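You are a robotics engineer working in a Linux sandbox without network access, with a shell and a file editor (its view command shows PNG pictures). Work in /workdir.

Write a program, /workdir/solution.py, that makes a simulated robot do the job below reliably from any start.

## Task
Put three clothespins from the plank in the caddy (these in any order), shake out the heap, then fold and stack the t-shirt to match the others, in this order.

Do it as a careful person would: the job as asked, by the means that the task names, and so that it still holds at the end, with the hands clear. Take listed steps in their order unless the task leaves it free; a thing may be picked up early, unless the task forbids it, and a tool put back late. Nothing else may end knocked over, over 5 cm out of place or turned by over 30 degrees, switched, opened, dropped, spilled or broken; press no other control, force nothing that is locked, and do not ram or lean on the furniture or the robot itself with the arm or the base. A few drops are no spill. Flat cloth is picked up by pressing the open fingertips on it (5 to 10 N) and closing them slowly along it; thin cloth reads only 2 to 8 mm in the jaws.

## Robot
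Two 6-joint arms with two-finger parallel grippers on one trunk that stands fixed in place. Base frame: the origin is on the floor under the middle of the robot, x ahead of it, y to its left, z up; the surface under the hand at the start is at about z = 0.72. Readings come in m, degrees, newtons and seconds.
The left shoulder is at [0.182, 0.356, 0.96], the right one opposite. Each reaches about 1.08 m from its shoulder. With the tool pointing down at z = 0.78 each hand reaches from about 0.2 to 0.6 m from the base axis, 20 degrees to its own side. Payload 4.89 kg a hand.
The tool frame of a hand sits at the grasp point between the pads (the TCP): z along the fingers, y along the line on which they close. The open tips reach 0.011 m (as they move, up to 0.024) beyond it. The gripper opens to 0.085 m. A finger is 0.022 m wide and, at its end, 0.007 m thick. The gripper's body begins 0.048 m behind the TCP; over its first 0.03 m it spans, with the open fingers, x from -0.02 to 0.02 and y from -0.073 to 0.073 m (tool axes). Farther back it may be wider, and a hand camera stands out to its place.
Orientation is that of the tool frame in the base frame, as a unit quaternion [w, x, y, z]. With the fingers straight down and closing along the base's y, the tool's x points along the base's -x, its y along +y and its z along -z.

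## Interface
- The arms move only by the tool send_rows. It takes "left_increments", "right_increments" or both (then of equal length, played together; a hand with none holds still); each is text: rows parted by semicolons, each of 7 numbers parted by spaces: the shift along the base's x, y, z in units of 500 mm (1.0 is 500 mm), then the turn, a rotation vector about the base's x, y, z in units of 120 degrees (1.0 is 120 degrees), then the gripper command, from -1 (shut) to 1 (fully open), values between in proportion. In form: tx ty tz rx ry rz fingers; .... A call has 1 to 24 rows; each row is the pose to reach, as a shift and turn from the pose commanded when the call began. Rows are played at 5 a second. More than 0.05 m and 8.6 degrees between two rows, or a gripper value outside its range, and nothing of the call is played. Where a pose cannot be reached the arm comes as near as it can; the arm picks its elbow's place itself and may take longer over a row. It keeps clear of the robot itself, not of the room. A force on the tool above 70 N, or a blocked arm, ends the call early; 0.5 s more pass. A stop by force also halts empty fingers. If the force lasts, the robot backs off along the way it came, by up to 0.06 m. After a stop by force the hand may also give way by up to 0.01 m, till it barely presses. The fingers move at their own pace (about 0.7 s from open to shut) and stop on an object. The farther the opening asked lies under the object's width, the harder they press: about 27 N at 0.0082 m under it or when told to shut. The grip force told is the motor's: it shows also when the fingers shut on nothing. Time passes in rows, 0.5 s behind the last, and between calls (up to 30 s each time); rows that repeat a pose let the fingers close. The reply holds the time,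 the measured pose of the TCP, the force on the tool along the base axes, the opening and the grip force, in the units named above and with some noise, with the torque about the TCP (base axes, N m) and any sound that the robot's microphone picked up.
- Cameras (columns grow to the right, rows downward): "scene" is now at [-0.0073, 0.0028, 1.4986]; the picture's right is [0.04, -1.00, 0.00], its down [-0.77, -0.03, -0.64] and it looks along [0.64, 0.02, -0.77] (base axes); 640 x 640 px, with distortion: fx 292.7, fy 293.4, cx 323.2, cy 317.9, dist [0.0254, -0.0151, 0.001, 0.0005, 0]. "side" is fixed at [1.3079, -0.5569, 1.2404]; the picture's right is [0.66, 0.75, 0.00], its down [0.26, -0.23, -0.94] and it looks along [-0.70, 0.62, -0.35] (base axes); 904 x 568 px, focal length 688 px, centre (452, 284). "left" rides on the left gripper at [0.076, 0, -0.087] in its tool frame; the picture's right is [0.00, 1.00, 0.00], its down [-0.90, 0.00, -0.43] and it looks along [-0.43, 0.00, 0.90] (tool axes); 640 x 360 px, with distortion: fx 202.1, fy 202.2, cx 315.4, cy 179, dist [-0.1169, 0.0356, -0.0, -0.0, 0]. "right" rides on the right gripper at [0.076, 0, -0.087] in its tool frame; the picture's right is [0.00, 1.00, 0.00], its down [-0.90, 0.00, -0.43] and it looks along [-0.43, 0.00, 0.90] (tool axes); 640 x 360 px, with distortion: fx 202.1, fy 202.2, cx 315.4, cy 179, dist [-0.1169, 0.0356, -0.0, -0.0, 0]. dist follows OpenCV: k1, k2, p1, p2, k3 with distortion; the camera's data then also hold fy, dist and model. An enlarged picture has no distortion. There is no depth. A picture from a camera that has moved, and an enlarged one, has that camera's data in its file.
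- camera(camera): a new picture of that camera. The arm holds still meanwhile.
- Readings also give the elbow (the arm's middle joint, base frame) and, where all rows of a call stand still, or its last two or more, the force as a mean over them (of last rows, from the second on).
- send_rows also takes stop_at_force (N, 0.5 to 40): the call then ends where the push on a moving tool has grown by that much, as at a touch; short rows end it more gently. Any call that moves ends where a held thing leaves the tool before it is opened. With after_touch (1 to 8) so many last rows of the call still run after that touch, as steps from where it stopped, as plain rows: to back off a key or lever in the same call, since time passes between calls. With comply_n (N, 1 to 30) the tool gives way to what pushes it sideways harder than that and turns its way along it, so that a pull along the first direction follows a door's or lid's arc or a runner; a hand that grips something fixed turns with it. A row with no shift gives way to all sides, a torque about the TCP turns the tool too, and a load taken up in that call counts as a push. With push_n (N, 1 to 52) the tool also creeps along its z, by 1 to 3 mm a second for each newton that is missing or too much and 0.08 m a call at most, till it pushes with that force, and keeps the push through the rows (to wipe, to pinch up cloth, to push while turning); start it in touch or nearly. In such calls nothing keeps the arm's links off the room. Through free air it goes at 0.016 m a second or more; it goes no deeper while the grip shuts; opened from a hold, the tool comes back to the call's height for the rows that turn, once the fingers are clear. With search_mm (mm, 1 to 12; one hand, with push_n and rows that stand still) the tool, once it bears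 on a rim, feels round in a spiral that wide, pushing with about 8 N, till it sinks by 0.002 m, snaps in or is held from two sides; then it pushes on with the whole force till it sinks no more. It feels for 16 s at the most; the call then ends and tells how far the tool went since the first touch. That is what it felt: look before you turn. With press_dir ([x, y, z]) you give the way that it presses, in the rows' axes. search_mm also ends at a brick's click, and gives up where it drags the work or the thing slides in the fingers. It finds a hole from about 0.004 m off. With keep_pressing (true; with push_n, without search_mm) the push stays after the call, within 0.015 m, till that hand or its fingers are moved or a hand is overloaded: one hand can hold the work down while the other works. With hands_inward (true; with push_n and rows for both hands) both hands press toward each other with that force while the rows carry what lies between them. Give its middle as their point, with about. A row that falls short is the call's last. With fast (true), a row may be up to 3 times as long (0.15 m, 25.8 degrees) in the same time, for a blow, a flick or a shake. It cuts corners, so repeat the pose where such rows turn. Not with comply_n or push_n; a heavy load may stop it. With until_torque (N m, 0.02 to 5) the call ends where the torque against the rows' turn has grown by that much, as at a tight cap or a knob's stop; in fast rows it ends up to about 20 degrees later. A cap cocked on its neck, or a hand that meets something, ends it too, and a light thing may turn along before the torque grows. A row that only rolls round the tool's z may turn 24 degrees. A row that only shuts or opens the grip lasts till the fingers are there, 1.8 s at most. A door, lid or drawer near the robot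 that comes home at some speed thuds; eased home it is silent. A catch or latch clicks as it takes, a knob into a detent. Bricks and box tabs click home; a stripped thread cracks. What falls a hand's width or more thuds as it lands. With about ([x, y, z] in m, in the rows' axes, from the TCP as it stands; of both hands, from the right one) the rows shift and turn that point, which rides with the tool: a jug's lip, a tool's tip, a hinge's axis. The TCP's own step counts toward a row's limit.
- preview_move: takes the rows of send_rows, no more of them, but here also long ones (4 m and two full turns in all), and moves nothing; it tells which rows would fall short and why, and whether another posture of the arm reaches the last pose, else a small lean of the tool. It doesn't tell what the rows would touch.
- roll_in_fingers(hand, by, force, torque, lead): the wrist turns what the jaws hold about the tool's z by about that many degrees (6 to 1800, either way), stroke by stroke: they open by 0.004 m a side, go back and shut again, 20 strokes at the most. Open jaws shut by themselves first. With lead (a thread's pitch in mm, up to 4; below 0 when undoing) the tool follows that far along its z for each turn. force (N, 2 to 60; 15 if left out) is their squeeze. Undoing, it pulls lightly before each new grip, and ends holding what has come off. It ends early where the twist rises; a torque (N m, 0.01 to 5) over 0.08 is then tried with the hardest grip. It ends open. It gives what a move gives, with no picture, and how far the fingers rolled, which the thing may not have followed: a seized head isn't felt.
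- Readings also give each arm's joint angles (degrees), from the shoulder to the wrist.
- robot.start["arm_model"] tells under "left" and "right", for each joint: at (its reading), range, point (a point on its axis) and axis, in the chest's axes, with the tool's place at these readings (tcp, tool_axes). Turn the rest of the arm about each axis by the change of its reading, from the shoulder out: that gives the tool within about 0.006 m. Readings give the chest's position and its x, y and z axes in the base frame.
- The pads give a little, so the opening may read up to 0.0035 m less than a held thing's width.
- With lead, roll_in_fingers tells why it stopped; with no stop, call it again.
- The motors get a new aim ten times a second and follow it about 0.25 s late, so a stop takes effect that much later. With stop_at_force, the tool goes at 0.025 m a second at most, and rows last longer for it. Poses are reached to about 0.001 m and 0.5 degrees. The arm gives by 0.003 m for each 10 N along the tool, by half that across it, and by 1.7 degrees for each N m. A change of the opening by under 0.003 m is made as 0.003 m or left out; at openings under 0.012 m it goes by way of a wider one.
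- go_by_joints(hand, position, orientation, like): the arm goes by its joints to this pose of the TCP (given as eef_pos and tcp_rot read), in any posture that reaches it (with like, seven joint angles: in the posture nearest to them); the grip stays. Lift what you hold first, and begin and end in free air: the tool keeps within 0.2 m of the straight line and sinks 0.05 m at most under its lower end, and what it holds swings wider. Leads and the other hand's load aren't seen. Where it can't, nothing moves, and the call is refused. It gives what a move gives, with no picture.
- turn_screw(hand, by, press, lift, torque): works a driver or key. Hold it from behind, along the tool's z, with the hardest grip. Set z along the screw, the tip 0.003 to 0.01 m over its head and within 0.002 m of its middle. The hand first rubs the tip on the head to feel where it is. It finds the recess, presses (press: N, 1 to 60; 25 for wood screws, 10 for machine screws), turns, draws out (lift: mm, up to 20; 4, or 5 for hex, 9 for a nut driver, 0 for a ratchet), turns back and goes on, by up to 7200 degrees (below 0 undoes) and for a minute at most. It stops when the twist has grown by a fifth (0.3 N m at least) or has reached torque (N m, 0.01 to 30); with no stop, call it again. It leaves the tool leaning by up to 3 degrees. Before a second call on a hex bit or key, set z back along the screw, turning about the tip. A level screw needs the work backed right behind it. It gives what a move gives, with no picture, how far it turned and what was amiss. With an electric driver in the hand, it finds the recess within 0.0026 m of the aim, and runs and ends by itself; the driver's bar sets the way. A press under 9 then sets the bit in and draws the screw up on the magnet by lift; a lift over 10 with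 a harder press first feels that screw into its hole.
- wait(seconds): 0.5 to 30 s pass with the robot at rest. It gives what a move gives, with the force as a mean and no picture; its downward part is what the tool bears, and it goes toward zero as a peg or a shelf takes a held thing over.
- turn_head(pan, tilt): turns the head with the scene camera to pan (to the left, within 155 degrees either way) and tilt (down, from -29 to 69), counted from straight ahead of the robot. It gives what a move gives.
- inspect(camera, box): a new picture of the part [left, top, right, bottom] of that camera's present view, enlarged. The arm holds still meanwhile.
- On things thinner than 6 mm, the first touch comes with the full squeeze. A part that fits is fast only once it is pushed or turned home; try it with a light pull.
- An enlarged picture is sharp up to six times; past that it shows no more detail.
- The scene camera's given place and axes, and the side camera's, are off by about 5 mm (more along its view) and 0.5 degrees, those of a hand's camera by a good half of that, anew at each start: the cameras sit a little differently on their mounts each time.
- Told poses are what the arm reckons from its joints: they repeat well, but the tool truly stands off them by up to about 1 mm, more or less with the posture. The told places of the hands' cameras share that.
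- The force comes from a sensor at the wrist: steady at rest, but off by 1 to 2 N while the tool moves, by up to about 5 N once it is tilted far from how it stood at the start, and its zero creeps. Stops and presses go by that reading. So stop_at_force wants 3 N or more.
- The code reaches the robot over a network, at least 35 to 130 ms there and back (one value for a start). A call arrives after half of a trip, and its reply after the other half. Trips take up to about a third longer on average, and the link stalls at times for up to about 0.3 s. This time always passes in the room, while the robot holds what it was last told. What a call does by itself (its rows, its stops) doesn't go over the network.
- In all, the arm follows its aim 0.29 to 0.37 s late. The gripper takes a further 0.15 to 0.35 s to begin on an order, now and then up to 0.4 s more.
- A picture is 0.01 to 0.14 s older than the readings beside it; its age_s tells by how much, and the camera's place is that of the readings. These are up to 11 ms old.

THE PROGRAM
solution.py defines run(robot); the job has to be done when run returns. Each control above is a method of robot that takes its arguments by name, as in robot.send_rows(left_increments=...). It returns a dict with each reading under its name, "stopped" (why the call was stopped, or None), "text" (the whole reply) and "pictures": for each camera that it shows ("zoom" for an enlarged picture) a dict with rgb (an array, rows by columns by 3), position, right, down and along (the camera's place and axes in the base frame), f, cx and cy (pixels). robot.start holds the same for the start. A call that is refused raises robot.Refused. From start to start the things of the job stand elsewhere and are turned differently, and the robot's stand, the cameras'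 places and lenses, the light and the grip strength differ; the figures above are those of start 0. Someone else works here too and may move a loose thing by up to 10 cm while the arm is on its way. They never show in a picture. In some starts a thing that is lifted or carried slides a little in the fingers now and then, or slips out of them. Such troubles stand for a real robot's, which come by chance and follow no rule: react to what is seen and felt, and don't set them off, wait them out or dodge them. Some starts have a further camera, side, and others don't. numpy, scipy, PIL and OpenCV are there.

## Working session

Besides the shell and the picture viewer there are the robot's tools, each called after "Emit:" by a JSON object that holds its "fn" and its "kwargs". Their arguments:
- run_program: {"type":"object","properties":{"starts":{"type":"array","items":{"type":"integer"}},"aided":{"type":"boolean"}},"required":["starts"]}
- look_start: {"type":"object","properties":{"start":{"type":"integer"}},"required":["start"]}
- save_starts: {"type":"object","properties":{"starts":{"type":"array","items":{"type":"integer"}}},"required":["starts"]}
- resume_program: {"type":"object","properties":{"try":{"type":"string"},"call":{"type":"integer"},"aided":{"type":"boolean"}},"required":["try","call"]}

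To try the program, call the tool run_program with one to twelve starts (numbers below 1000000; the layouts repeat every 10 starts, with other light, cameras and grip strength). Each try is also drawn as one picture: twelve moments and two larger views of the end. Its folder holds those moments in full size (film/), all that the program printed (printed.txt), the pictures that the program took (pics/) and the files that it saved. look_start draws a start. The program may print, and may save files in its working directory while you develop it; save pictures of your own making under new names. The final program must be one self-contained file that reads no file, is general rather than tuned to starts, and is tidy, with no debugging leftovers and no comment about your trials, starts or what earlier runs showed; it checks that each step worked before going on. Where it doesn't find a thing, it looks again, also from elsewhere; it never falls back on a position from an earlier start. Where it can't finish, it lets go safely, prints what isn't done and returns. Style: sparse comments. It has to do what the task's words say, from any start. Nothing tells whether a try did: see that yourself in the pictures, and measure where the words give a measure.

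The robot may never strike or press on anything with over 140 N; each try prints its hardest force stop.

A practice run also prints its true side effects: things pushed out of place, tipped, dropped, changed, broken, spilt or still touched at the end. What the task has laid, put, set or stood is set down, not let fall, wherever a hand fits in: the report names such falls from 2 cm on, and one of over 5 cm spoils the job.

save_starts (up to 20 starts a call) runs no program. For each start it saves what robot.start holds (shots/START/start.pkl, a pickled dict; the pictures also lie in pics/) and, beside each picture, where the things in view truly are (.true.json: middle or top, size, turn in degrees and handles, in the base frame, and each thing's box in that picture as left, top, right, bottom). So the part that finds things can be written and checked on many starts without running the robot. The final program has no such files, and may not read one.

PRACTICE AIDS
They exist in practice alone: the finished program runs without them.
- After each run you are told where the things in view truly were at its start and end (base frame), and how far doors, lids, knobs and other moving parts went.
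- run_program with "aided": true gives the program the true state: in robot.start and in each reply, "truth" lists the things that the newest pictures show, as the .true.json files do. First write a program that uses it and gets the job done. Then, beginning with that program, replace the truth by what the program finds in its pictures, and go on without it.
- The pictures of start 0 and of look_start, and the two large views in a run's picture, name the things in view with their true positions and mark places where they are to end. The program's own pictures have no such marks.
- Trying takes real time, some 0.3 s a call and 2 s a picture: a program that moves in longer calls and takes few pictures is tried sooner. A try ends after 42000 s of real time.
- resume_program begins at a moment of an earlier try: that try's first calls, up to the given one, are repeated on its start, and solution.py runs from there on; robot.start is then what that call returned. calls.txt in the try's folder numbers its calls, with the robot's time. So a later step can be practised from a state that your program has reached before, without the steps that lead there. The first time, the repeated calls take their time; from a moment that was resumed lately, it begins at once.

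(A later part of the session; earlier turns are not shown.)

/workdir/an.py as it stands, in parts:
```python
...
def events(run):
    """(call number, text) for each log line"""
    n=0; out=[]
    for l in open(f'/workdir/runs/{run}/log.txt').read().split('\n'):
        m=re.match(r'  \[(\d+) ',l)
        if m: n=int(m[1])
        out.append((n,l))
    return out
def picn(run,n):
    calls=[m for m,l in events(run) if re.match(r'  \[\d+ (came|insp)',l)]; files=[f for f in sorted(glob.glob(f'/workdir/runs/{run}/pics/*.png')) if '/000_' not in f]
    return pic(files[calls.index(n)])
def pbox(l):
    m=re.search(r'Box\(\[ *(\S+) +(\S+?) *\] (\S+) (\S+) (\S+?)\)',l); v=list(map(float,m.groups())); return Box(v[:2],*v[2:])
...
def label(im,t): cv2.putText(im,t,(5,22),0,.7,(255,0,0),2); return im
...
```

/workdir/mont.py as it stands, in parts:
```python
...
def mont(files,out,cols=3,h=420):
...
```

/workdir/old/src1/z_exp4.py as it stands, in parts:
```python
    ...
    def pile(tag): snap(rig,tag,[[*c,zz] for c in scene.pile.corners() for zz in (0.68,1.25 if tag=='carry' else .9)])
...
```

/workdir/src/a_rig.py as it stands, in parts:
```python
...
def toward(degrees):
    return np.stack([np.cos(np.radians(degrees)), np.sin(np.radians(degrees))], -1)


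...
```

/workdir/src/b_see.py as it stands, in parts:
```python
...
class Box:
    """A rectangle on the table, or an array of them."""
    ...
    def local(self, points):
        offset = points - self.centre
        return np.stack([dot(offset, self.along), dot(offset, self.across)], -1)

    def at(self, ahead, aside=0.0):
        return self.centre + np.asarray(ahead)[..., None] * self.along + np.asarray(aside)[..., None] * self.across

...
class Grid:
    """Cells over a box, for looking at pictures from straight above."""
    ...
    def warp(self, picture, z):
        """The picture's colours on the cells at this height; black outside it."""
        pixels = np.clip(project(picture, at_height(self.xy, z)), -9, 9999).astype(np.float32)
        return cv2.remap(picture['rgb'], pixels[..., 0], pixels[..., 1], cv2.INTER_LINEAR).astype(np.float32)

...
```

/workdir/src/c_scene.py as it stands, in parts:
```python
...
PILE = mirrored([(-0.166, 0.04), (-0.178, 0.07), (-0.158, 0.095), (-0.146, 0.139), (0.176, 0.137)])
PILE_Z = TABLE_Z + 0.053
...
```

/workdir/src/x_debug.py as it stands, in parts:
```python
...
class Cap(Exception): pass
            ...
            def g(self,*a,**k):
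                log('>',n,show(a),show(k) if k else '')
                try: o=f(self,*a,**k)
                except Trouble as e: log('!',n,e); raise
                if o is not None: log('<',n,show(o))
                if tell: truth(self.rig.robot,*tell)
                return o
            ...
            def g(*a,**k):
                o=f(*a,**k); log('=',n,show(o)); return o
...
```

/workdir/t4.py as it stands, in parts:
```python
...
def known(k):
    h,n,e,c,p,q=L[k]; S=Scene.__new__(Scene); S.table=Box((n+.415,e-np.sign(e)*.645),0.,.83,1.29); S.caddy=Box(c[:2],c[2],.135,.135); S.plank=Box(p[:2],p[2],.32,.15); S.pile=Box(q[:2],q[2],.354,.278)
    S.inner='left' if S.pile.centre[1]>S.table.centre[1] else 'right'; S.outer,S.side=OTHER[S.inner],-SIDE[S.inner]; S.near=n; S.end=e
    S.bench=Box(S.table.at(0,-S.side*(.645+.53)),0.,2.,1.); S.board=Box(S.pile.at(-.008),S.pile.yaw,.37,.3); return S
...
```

```bash
cd /workdir; for k in 22 28 32 36; do echo "== $k"; sed -n '/^> draw_out/,$p' runs/017_start$k/log.txt | grep -vE ' (came|insp) |^> see_pile|^< (push|drag)' | cut -c1-190 | sed '/^> move_caddy/,$d'; done
```

```text
== 22
> draw_out () 
  [63 send w4 t100.3+2.2] rows 4 l [0.822 0.262 1.183] F[ 0.   0.3 -0.4] g0.0853/0
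< see_pile Box([0.846 0.257] 3.8 0.354 0.278)
> drag ([0.946 0.263], 213.750, 0.180) 
  [65 send w7 t102.5+3.4] rows 4 l [0.945 0.263 0.817] F[0.  0.2 0.5] g0.0000/27
  [66 send w8 t105.9+2.1] rows 7 l [0.945 0.263 0.795] F[ 0.1 -0.2  4. ] g0.0000/33 STOP stopped in row 5 (left hand): the force on the tool changed by as much as was asked; the commanded po
  [67 send w22 t108.0+4.2] rows 17 l [0.799 0.164 0.794] F[6.1 2.9 9.8] g0.0000/33
  [68 send w10 t112.2+1.8] rows 5 l [0.699 0.176 1.178] F[0.1 0.8 0.1] g0.0847/0
< see_pile Box([0.706 0.166] 0.6 0.354 0.278)
> push ([0.845 0.306], -89.392, 0.180, 0, 0.050) 
  [70 send w6 t114.0+2.9] rows 6 l [0.844 0.356 0.822] F[0.1 0.6 0.1] g0.0000/34
  [71 send w6 t116.9+2.4] rows 6 l [0.845 0.356 0.789] F[ 0.4  0.7 -0.3] g0.0000/34 STOP stopped in row 5 (left hand): the force on the tool changed by as much as was asked; the commanded po
  [72 send w6 t119.3+2.0] rows 6 l [0.712 0.165 1.184] F[ 0.2  0.2 -0.3] g0.0853/0
< see_pile Box([0.708 0.165] 0.6 0.354 0.278)
> push ([0.846 0.306], -89.392, 0.180, 0, 0.065) 
  [74 send w6 t121.3+2.9] rows 6 l [0.845 0.37  0.822] F[-0.5  0.2  0.1] g0.0000/26
  [75 send w3 t124.2+1.3] rows 6 l [0.845 0.37  0.817] F[-0.2  0.7  0.6] g0.0000/26 STOP stopped in row 2 (left hand): the force on the tool changed by as much as was asked; the commanded po
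  [76 send w4 t125.5+1.8] rows 5 l [0.712 0.163 1.185] F[-0.6  0.1  0. ] g0.0853/0
< see_pile Box([0.707 0.167] 0.6 0.354 0.278)
> push ([0.846 0.307], -69.392, 0.060, 0, 0.080) 
  [78 send w8 t127.3+3.7] rows 6 l [0.818 0.382 0.821] F[ 0.3 -0.3 -0.2] g0.0000/34
  [79 send w3 t131.0+1.3] rows 6 l [0.818 0.382 0.816] F[-0.1 -0.8  0.5] g0.0000/34 STOP stopped in row 2 (left hand): the force on the tool changed by as much as was asked; the commanded po
  [80 send w4 t132.3+1.7] rows 5 l [0.713 0.165 1.184] F[0.  0.8 0.6] g0.0853/0
< see_pile Box([0.706 0.166] 0.6 0.354 0.278)
> push ([0.845 0.306], -89.392, 0.180, 0, 0.095) 
  [82 send w6 t134.0+3.0] rows 6 l [0.844 0.401 0.822] F[ 0.1  0.7 -0.1] g0.0000/35
  [83 send w4 t137.0+1.2] rows 6 l [0.844 0.401 0.816] F[-0.2  0.2  1.1] g0.0000/35 STOP stopped in row 2 (left hand): the force on the tool changed by as much as was asked; the commanded po
  [84 send w5 t138.2+2.1] rows 5 l [0.712 0.164 1.184] F[ 0.   0.6 -0.4] g0.0847/0
< see_pile Box([0.706 0.165] 0.6 0.354 0.278)
> push ([0.844 0.306], -89.392, 0.180, 0, 0.110) 
  [86 send w7 t140.3+3.1] rows 6 l [0.843 0.416 0.823] F[0.1 0.5 0.4] g0.0000/35
  [87 send w4 t143.4+1.3] rows 6 l [0.843 0.416 0.817] F[ 0.2 -0.1  0.1] g0.0000/35 STOP stopped in row 2 (left hand): the force on the tool changed by as much as was asked; the commanded po
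  [88 send w4 t144.7+1.8] rows 5 l [0.712 0.163 1.184] F[-0.1 -0.1  0.6] g0.0853/0
< see_pile Box([0.707 0.165] 0.6 0.354 0.278)
> push ([0.846 0.305], -89.392, 0.180, 0, 0.125) 
  [90 send w6 t146.5+3.0] rows 6 l [0.844 0.431 0.823] F[ 0.   0.2 -0.1] g0.0000/35
  [91 send w3 t149.5+1.3] rows 6 l [0.845 0.43  0.817] F[0.4 0.3 1.2] g0.0000/35 STOP stopped in row 2 (left hand): the force on the tool changed by as much as was asked; the commanded pose 
  [92 send w4 t150.8+1.8] rows 5 l [0.713 0.163 1.184] F[-0.1  0.1  0. ] g0.0853/0
< see_pile Box([0.707 0.166] 0.6 0.354 0.278)
> push ([0.845 0.307], -89.392, 0.180, 0, 0.140) 
  [94 send w5 t152.6+2.7] rows 6 l [0.842 0.437 0.884] F[0.2 1.  0.4] g0.0129/0 STOP stopped in row 6 (left hand): the force on the tool passed its limit at 113 N (the readings are from afte
! push stopped in row 6 (left hand): the force on the tool passed its limit at 113 N (the readings are from after the stop); the commanded pose is now the measured one
! draw_out stopped in row 6 (left hand): the force on the tool passed its limit at 113 N (the readings are from after the stop); the commanded pose is now the measured one
> push_home (False) 
  [95 send w3 t155.3+1.7] rows 4 l [0.712 0.163 1.184] F[-0.3  0.4  0.5] g0.0853/0
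< see_pile Box([0.706 0.166] 0.6 0.354 0.278)
> push ([0.547 0.114], 0.608, 0.120, 0, 0.050) 
  [97 send w5 t157.0+2.6] rows 5 l [0.497 0.114 0.822] F[0.  0.1 0.5] g0.0000/35
  [98 send w9 t159.6+3.6] rows 8 l [0.497 0.114 0.751] F[0.4 0.4 0.2] g0.0000/34
  [99 send w19 t163.2+4.6] rows 19 l [0.632 0.115 0.887] F[ 0.3 -0.1  0.4] g0.0000/34
  [100 send w5 t167.8+1.5] rows 3 l [0.795 0.191 1.183] F[ 0.6 -0.2  0.1] g0.0853/0
< see_pile Box([0.842 0.202] 11.0 0.354 0.278)
> push ([0.868 0.065], 121.025, 0.064, 0, 0.050) 
  [102 send w6 t169.3+2.4] rows 5 l [0.892 0.023 0.822] F[-0.4  0.6  0.2] g0.0000/34
  [103 send w9 t171.7+3.1] rows 6 l [0.892 0.023 0.764] F[-0.1  0.9  0.8] g0.0000/34
  [104 send w14 t174.8+3.8] rows 15 l [0.853 0.091 0.887] F[ 0.1  0.2 -0.6] g0.0000/35
  [105 send w3 t178.6+1.5] rows 3 l [0.803 0.262 1.183] F[0.2 0.2 0.3] g0.0853/0
< see_pile Box([0.826 0.265] 3.7 0.354 0.278)
> push ([0.663 0.305], -16.282, 0.020, 0, 0.050) 
  [107 send w5 t180.1+2.5] rows 5 l [0.616 0.319 0.822] F[-0.1 -0.1 -0.1] g0.0000/34
  [108 send w8 t182.6+3.2] rows 6 l [0.616 0.319 0.762] F[-0.4  0.8  0.6] g0.0000/34
  [109 send w11 t185.8+3.0] rows 11 l [0.649 0.309 0.886] F[ 0.   0.8 -0.2] g0.0000/34
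  [110 send w3 t188.8+1.5] rows 3 l [0.82  0.265 1.184] F[-0.6  0.2 -0.2] g0.0853/0
< see_pile Box([0.873 0.254] 3.9 0.354 0.278)
== 28
> draw_out () 
  [73 send w4 t120.0+2.3] rows 4 l [0.834 0.681 1.184] F[ 0.1 -0.4 -0.5] g0.0851/0
< see_pile Box([0.917 0.712] 0.0 0.354 0.278)
> drag ([0.917 0.782], 210.000, 0.180) 
  [75 send w7 t122.3+3.4] rows 4 l [0.915 0.781 0.817] F[0.  0.3 0.4] g0.0000/21
  [76 send w6 t125.7+1.8] rows 7 l [0.914 0.78  0.797] F[ 0.4  0.4 -0.2] g0.0000/20 STOP stopped in row 5 (left hand): the force on the tool changed by as much as was asked; the commanded po
  [77 send w21 t127.5+4.2] rows 17 l [0.765 0.694 0.795] F[ 9.7  5.3 16.1] g0.0000/18
  [78 send w10 t131.7+1.9] rows 5 l [0.775 0.622 1.173] F[-0.4 -0.2 -0.3] g0.0851/0
< see_pile Box([0.773 0.625] 2.9 0.354 0.278)
> push ([0.766 0.764], -107.086, 0.160, 0, 0.050) 
  [80 send w8 t133.6+3.6] rows 5 l [0.78  0.812 0.823] F[-0.3 -0.1  0.3] g0.0000/22
  [81 send w7 t137.2+3.1] rows 6 l [0.78  0.812 0.766] F[ 0.4 -0.1  0.6] g0.0000/22
  [82 send w23 t140.3+5.4] rows 23 l [0.729 0.645 0.888] F[-0.5  0.4 -0.4] g0.0000/22
  [83 send w4 t145.7+1.6] rows 4 l [0.753 0.475 1.185] F[ 0.   0.5 -0.3] g0.0847/0
< see_pile Box([0.756 0.469] 14.8 0.354 0.278)
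> push ([0.9   0.621], 194.751, 0.180, 0, 0.050) 
  [85 send w8 t147.3+3.5] rows 6 l [0.946 0.633 0.822] F[0.2 0.  0. ] g0.0000/20
  [86 send w9 t150.8+3.1] rows 6 l [0.946 0.633 0.766] F[0.1 0.3 0. ] g0.0000/20
  [87 send w21 t153.9+5.6] rows 24 l [0.759 0.584 0.887] F[-0.3  0.  -0.1] g0.0000/19
  [88 send w5 t159.5+1.6] rows 4 l [0.633 0.39  1.184] F[ 0.2 -0.2 -0.2] g0.0851/0
< see_pile Box([0.634 0.39 ] 33.1 0.354 0.278)
> push ([0.458 0.441], -56.874, 0.112, 0, 0.050) 
  [90 send w7 t161.1+3.1] rows 5 l [0.43  0.483 0.823] F[0.1 0.4 0. ] g0.0000/22
  [91 send w9 t164.2+3.7] rows 8 l [0.43  0.483 0.752] F[ 0.  -0.1  0.4] g0.0000/22
  [92 send w16 t167.9+4.6] rows 19 l [0.499 0.377 0.888] F[ 0.2  0.4 -0.5] g0.0000/22
  [93 send w5 t172.5+1.5] rows 3 l [0.707 0.333 1.184] F[0.  0.2 0.1] g0.0847/0
< see_pile Box([0.707 0.35 ] 54.9 0.354 0.278)
snap 1 pile
> push_home (True) 
  [96 send w3 t174.0+1.9] rows 1 l [0.713 0.35  1.185] F[-0.3  0.  -0.2] g0.0847/0
< see_pile Box([0.707 0.352] 54.9 0.354 0.278)
> push ([0.525 0.284], 54.947, 0.180, 22, 0.050) 
  [98 send w10 t175.9+3.4] rows 9 l [0.491 0.236 0.821] F[0.9 0.2 0. ] g0.0000/22
  [99 send w10 t179.3+3.7] rows 8 l [0.49  0.237 0.75 ] F[0.1 0.  0.1] g0.0000/21
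  [100 send w21 t183.0+5.6] rows 24 l [0.602 0.396 0.886] F[ 0.2  0.5 -0.7] g0.0000/22
  [101 send w5 t188.6+2.2] rows 7 l [0.817 0.443 1.185] F[ 0.2 -0.1 -0.6] g0.0851/0
  [103 send w4 t190.8+2.3] rows 1 l [0.804 0.542 1.185] F[ 0.2  0.9 -0.3] g0.0851/0
< see_pile Box([0.798 0.546] 66.7 0.354 0.278)
> push ([0.634 0.443], 66.689, 0.180, 22, 0.050) 
  [105 send w9 t193.1+3.9] rows 6 l [0.611 0.389 0.821] F[0.4 0.3 0.5] g0.0000/22
  [106 send w10 t197.0+3.6] rows 8 l [0.61  0.389 0.75 ] F[0.7 0.7 0.4] g0.0000/22
  [107 send w18 t200.6+4.6] rows 24 l [0.678 0.577 0.759] F[0.3 0.5 0. ] g0.0011/0 STOP stopped in row 20 (left hand): the force on the tool passed its limit at 74 N (the readings are from a
! push stopped in row 20 (left hand): the force on the tool passed its limit at 74 N (the readings are from after the stop); the commanded pose is now the measured one
! push_home stopped in row 20 (left hand): the force on the tool passed its limit at 74 N (the readings are from after the stop); the commanded pose is now the measured one
== 32
> draw_out () 
  [63 send w4 t103.9+2.0] rows 4 l [0.812 0.259 1.184] F[-0.2 -0.1 -0.4] g0.0853/0
< see_pile Box([0.848 0.253] 3.8 0.354 0.278)
> drag ([0.948 0.26 ], 213.750, 0.180) 
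  [65 send w6 t105.9+3.3] rows 4 l [0.947 0.259 0.817] F[0.3 0.1 0. ] g0.0000/26
  [66 send w7 t109.2+1.9] rows 7 l [0.947 0.26  0.797] F[0.2 0.6 0.2] g0.0000/25 STOP stopped in row 5 (left hand): the force on the tool changed by as much as was asked; the commanded pose 
  [67 send w20 t111.1+4.2] rows 17 l [0.799 0.16  0.793] F[ 5.   3.4 10.5] g0.0000/22
  [68 send w9 t115.3+1.7] rows 5 l [0.703 0.173 1.178] F[ 0.5  0.  -0.9] g0.0853/0
< see_pile Box([0.707 0.164] -2.4 0.354 0.278)
> push ([0.852 0.297], -92.392, 0.180, 0, 0.050) 
  [70 send w7 t117.0+3.7] rows 6 l [0.855 0.347 0.823] F[-0.5  0.9  0.5] g0.0000/26
  [71 send w7 t120.7+3.1] rows 6 l [0.855 0.347 0.766] F[0.  0.1 0.9] g0.0000/26
  [72 send w21 t123.8+5.5] rows 24 l [0.847 0.152 0.887] F[ 0.3  0.7 -0.2] g0.0000/26
  [73 send w3 t129.3+1.4] rows 3 l [0.666 0.042 1.184] F[ 0.   0.3 -0.1] g0.0853/0
< see_pile Box([0.648 0.084] -37.6 0.354 0.278)
> push ([0.468 0.047], 52.409, 0.160, 0, 0.050) 
  [75 send w5 t130.7+2.6] rows 6 l [0.437 0.008 0.822] F[0.2 0.5 0.2] g0.0000/26
  [76 send w8 t133.3+3.6] rows 8 l [0.438 0.007 0.752] F[0.5 0.1 0.2] g0.0000/26
  [77 send w22 t136.9+5.4] rows 23 l [0.544 0.146 0.887] F[-0.1  0.3 -0.2] g0.0000/26
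  [78 send w5 t142.3+1.6] rows 4 l [0.753 0.154 1.185] F[-0.3  0.4 -0.3] g0.0853/0
< see_pile Box([0.742 0.11 ] -72.9 0.354 0.278)
> push ([ 0.794 -0.06 ], 127.145, 0.119, 0, 0.050) 
  [80 send w5 t143.9+2.5] rows 6 l [ 0.823 -0.099  0.822] F[0.1 0.8 0.6] g0.0000/24
  [81 send w7 t146.4+3.0] rows 6 l [ 0.823 -0.099  0.765] F[0.4 0.7 0.9] g0.0000/23
  [82 send w17 t149.4+4.6] rows 19 l [0.744 0.007 0.887] F[ 0.1  0.6 -0.1] g0.0000/24
  [83 send w5 t154.0+2.2] rows 3 l [0.697 0.207 1.183] F[0.1 0.  0.1] g0.0853/0
< see_pile Box([0.707 0.219] -84.8 0.354 0.278)
snap 1 pile
> push_home (True) 
  [86 send w4 t156.2+2.7] rows 1 l [0.713 0.216 1.184] F[0.2 0.3 0.1] g0.0853/0
< see_pile Box([0.706 0.218] -84.8 0.354 0.278)
> push ([0.568 0.206], -14.836, 0.080, 22, 0.050) 
  [88 send w5 t158.9+2.6] rows 5 l [0.511 0.22  0.821] F[0.5 0.7 0.5] g0.0000/25
  [89 send w8 t161.5+3.6] rows 8 l [0.511 0.22  0.75 ] F[0.3 0.4 0.8] g0.0000/26
  [90 send w13 t165.1+4.0] rows 16 l [0.602 0.196 0.886] F[-0.2  0.8  0.6] g0.0000/26
  [91 send w5 t169.1+1.8] rows 3 l [0.779 0.209 1.184] F[1.  0.4 0. ] g0.0853/0
< see_pile Box([0.782 0.225] -75.2 0.354 0.278)
> push ([0.901 0.318], -165.168, 0.100, 22, 0.050) 
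  [93 send w6 t170.9+3.0] rows 5 l [0.95  0.333 0.823] F[0.2 0.6 0.1] g0.0000/24
  [94 send w9 t173.9+3.0] rows 6 l [0.949 0.333 0.765] F[0.5 0.5 0.7] g0.0000/24
  [95 send w17 t176.9+4.6] rows 18 l [0.846 0.303 0.886] F[-0.1 -0.5 -0.2] g0.0000/23
  [96 send w5 t181.5+2.3] rows 3 l [0.704 0.184 1.183] F[0.4 0.4 0.5] g0.0847/0
< see_pile Box([0.705 0.176] -61.2 0.354 0.278)
> push ([0.532 0.263], -81.172, 0.080, 22, 0.050) 
  [98 send w6 t183.8+2.6] rows 6 l [0.525 0.322 0.839] F[ 0.7 -0.3  0.9] g0.0000/23 STOP stopped in row 6 (left hand): the force on the tool passed its limit at 143 N (the readings are from 
! push stopped in row 6 (left hand): the force on the tool passed its limit at 143 N (the readings are from after the stop); the commanded pose is now the measured one
! push_home stopped in row 6 (left hand): the force on the tool passed its limit at 143 N (the readings are from after the stop); the commanded pose is now the measured one
== 36
> draw_out () 
  [89 send w4 t122.6+1.7] rows 4 r [ 0.473 -0.888  1.184] F[-0.9  0.6  0.5] g0.0848/0
< see_pile Box([ 0.469 -0.882] -179.2 0.354 0.278)
> drag ([ 0.37  -0.953], 90.750, 0.160) 
  [91 send w5 t124.3+2.7] rows 4 r [ 0.37  -0.953  0.818] F[-1.4  1.3  0. ] g0.0000/18
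  [92 send w6 t127.0+1.9] rows 7 r [ 0.369 -0.953  0.796] F[-0.5  0.4  0.7] g0.0000/18 STOP stopped in row 5 (right hand): the force on the tool changed by as much as was asked; the commande
  [93 send w24 t128.9+3.8] rows 16 r [ 0.368 -0.795  0.794] F[-1.2 -3.6  8.1] g0.0000/12
  [94 send w8 t132.7+1.7] rows 5 r [ 0.489 -0.762  1.18 ] F[-1.5  0.9  0.1] g0.0852/0
< see_pile Box([ 0.479 -0.774] -199.7 0.354 0.278)
> push ([ 0.367 -0.882], -289.667, 0.180, 0, 0.050) 
  [96 send w6 t134.4+2.9] rows 6 r [ 0.35  -0.929  0.822] F[-0.6  0.7  0.5] g0.0000/18
  [97 send w7 t137.3+2.9] rows 6 r [ 0.35  -0.929  0.764] F[-0.7  1.   0.9] g0.0000/18
  [98 send w23 t140.2+5.5] rows 24 r [ 0.416 -0.746  0.887] F[-1.4  1.1 -0.5] g0.0000/18
  [99 send w3 t145.7+1.4] rows 4 r [ 0.567 -0.636  1.184] F[-1.   0.7 -0.6] g0.0848/0
  [101 send w2 t147.1+1.2] rows 1 r [ 0.589 -0.683  1.183] F[-1.4  1.5  0. ] g0.0848/0
< see_pile Box([ 0.583 -0.68 ] -232.5 0.354 0.278)
> push ([ 0.593 -0.874], -232.482, 0.180, 0, 0.050) 
  [103 send w5 t148.3+2.5] rows 6 r [ 0.624 -0.914  0.822] F[0.1 1.1 0.2] g0.0000/17
  [104 send w7 t150.8+3.0] rows 6 r [ 0.624 -0.914  0.765] F[-0.8  1.2 -0.1] g0.0000/16
  [105 send w22 t153.8+5.4] rows 24 r [ 0.505 -0.759  0.886] F[-0.5  1.   0.1] g0.0000/17
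  [106 send w6 t159.2+1.6] rows 3 r [ 0.536 -0.545  1.184] F[-0.8  0.7 -0.1] g0.0852/0
< see_pile Box([ 0.58  -0.543] -263.5 0.354 0.278)
> push ([ 0.731 -0.646], -193.489, 0.020, 0, 0.050) 
  [108 send w6 t160.8+3.0] rows 6 r [ 0.78  -0.659  0.821] F[-0.8  1.2 -0.3] g0.0000/18
  [109 send w8 t163.8+3.2] rows 7 r [ 0.78  -0.658  0.758] F[-0.3  1.3  0.3] g0.0000/18
  [110 send w8 t167.0+2.8] rows 11 r [ 0.746 -0.65   0.887] F[-0.6  0.4 -0.6] g0.0000/18
  [111 send w6 t169.8+2.1] rows 3 r [ 0.569 -0.537  1.183] F[-0.9  0.7 -0.4] g0.0852/0
< see_pile Box([ 0.556 -0.53 ] -266.2 0.354 0.278)
> push ([ 0.567 -0.69 ], -246.169, 0.042, 0, 0.050) 
  [113 send w7 t171.9+3.4] rows 5 r [ 0.587 -0.736  0.821] F[-0.8  1.   0.3] g0.0000/16
  [114 send w9 t175.3+2.9] rows 6 r [ 0.587 -0.737  0.765] F[-0.9  0.8  0. ] g0.0000/16
  [115 send w10 t178.2+3.2] rows 13 r [ 0.564 -0.684  0.887] F[-0.7  0.8 -0.5] g0.0000/16
  [116 send w6 t181.4+2.1] rows 3 r [ 0.553 -0.494  1.184] F[-0.3  1.   0.2] g0.0852/0
< see_pile Box([ 0.541 -0.46 ] -271.5 0.354 0.278)
snap 1 pile
> push_home (True) 
  [119 send w2 t183.5+1.6] rows 1 r [ 0.548 -0.462  1.183] F[-0.5  1.5 -0.5] g0.0852/0
< see_pile Box([ 0.543 -0.459] -271.5 0.354 0.278)
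> push ([ 0.547 -0.281], -111.519, 0.180, 22, 0.050) 
  [121 send w8 t185.1+3.5] rows 7 r [ 0.569 -0.227  0.82 ] F[-0.3  1.7 -1.8] g0.0000/17
  [122 send w9 t188.6+3.5] rows 8 r [ 0.57  -0.227  0.749] F[-0.1  1.3 -1.9] g0.0000/17
  [123 send w22 t192.1+5.5] rows 24 r [ 0.497 -0.408  0.885] F[-0.8  1.1 -2.2] g0.0000/17
  [124 send w4 t197.6+1.9] rows 6 r [ 0.513 -0.629  1.184] F[-0.2  1.6 -0.3] g0.0848/0
< see_pile Box([ 0.47  -0.619] -274.1 0.354 0.278)
> push ([ 0.373 -0.434], -94.090, 0.180, 22, 0.050) 
  [126 send w7 t199.5+3.2] rows 9 r [ 0.378 -0.375  0.82 ] F[-0.6  1.5 -1.2] g0.0000/18
  [127 send w10 t202.7+3.5] rows 8 r [ 0.377 -0.376  0.749] F[-0.4  1.5 -1.1] g0.0000/18
  [128 send w20 t206.2+5.5] rows 24 r [ 0.364 -0.57   0.885] F[-0.5  0.9 -1.2] g0.0000/18
  [129 send w5 t211.7+2.2] rows 7 r [ 0.508 -0.771  1.183] F[-0.1  0.9 -0.7] g0.0852/0
  [131 send w3 t213.9+1.2] rows 1 r [ 0.56  -0.718  1.185] F[-0.6  1.6 -0.2] g0.0852/0
< see_pile Box([ 0.556 -0.717] -235.5 0.354 0.278)
> push ([ 0.671 -0.638], -165.464, 0.140, 22, 0.050) 
  [133 send w5 t215.1+2.3] rows 6 r [ 0.728 -0.624  0.82 ] F[ 0.4  2.3 -1.1] g0.0000/18
  [134 send w7 t217.4+3.0] rows 6 r [ 0.729 -0.624  0.763] F[ 1.4  2.7 -1.2] g0.0000/18
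  [135 send w20 t220.4+4.8] rows 21 r [ 0.578 -0.663  0.885] F[ 1.4  1.7 -1.7] g0.0000/18
  [136 send w4 t225.2+1.5] rows 4 r [ 0.437 -0.771  1.184] F[-0.6  0.4 -1.1] g0.0848/0
< see_pile Box([ 0.443 -0.783] -219.5 0.354 0.278)
> push ([ 0.424 -0.586], -129.483, 0.180, 22, 0.050) 
  [138 send w6 t226.7+2.5] rows 8 r [ 0.461 -0.541  0.82 ] F[ 0.3  2.3 -1.5] g0.0000/18
  [139 send w8 t229.2+3.0] rows 6 r [ 0.462 -0.541  0.763] F[ 0.2  1.6 -1.3] g0.0000/18
  [140 send w14 t232.2+3.4] rows 24 r [ 0.368 -0.656  0.756] F[0.3 4.7 0.8] g0.0000/0 STOP stopped in row 15 (right hand): the force on the tool passed its limit at 89 N (the readings are fr
! push stopped in row 15 (right hand): the force on the tool passed its limit at 89 N (the readings are from after the stop); the commanded pose is now the measured one
! push_home stopped in row 15 (right hand): the force on the tool passed its limit at 89 N (the readings are from after the stop); the commanded pose is now the measured one
```

```bash
cd /workdir && cat > /tmp/a2.py <<'E'
exec(open('/workdir/an.py').read())
rows=[]; what=sys.argv[2]; N=int(sys.argv[3])
for k in sys.argv[4:]:
    run='%s_start%s'%(sys.argv[1],k); ev=events(run); S=known(int(k)%10)
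    i=[j for j,(n,l) in enumerate(ev) if l.startswith('> '+what)]
    if not i: continue
    i=i[0]; ims=[]; last=None
    C=Box(S.pile.centre+[-.11*(1 if S.side<0 else -.3),S.side*.16],0.,.76,.84); g=Grid(C,.003)
    def px(xy): return np.round((np.array([C.length/2,C.width/2])-C.local(np.array(xy)))/.003)[...,::-1].astype(np.int32)
    for n,l in ev[i+1:]:
        if l.startswith(('> overview','> move_caddy','> put_down')): break
        if ' came ' in l: last=n
        if l.startswith(('< see_pile','! see_pile')):
            im=g.warp(picn(run,last),PILE_Z-.012).astype(np.uint8)[::-1,::-1,::-1].copy()
            if l[0]=='<': cv2.polylines(im,[px(pbox(l).at(*PILE.T))],True,(0,255,0),1)
            ims.append(label(im,k))
        if l.startswith(('> push (','> drag (')):
            v=list(map(float,re.findall(r'-?\d+\.\d*',l)[:4])); cv2.arrowedLine(ims[-1],tuple(map(int,px(v[:2]))),tuple(map(int,px(v[:2]+v[3]*toward(v[2])))),(255,0,0) if 'push' in l else (0,200,0),2)
    rows+=(ims+[ims[0]*0]*N)[:N]
mont(rows,'v/m.jpg',N,200 if N<10 else 170)
E
python /tmp/a2.py 017 draw_out 11 22 32 28 36 26 23; cp v/m.jpg v/m1.jpg; python /tmp/a2.py 017 draw_out 11 20 24 25 27 29; cp v/m.jpg v/m2.jpg
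```

```text
(no output)
```

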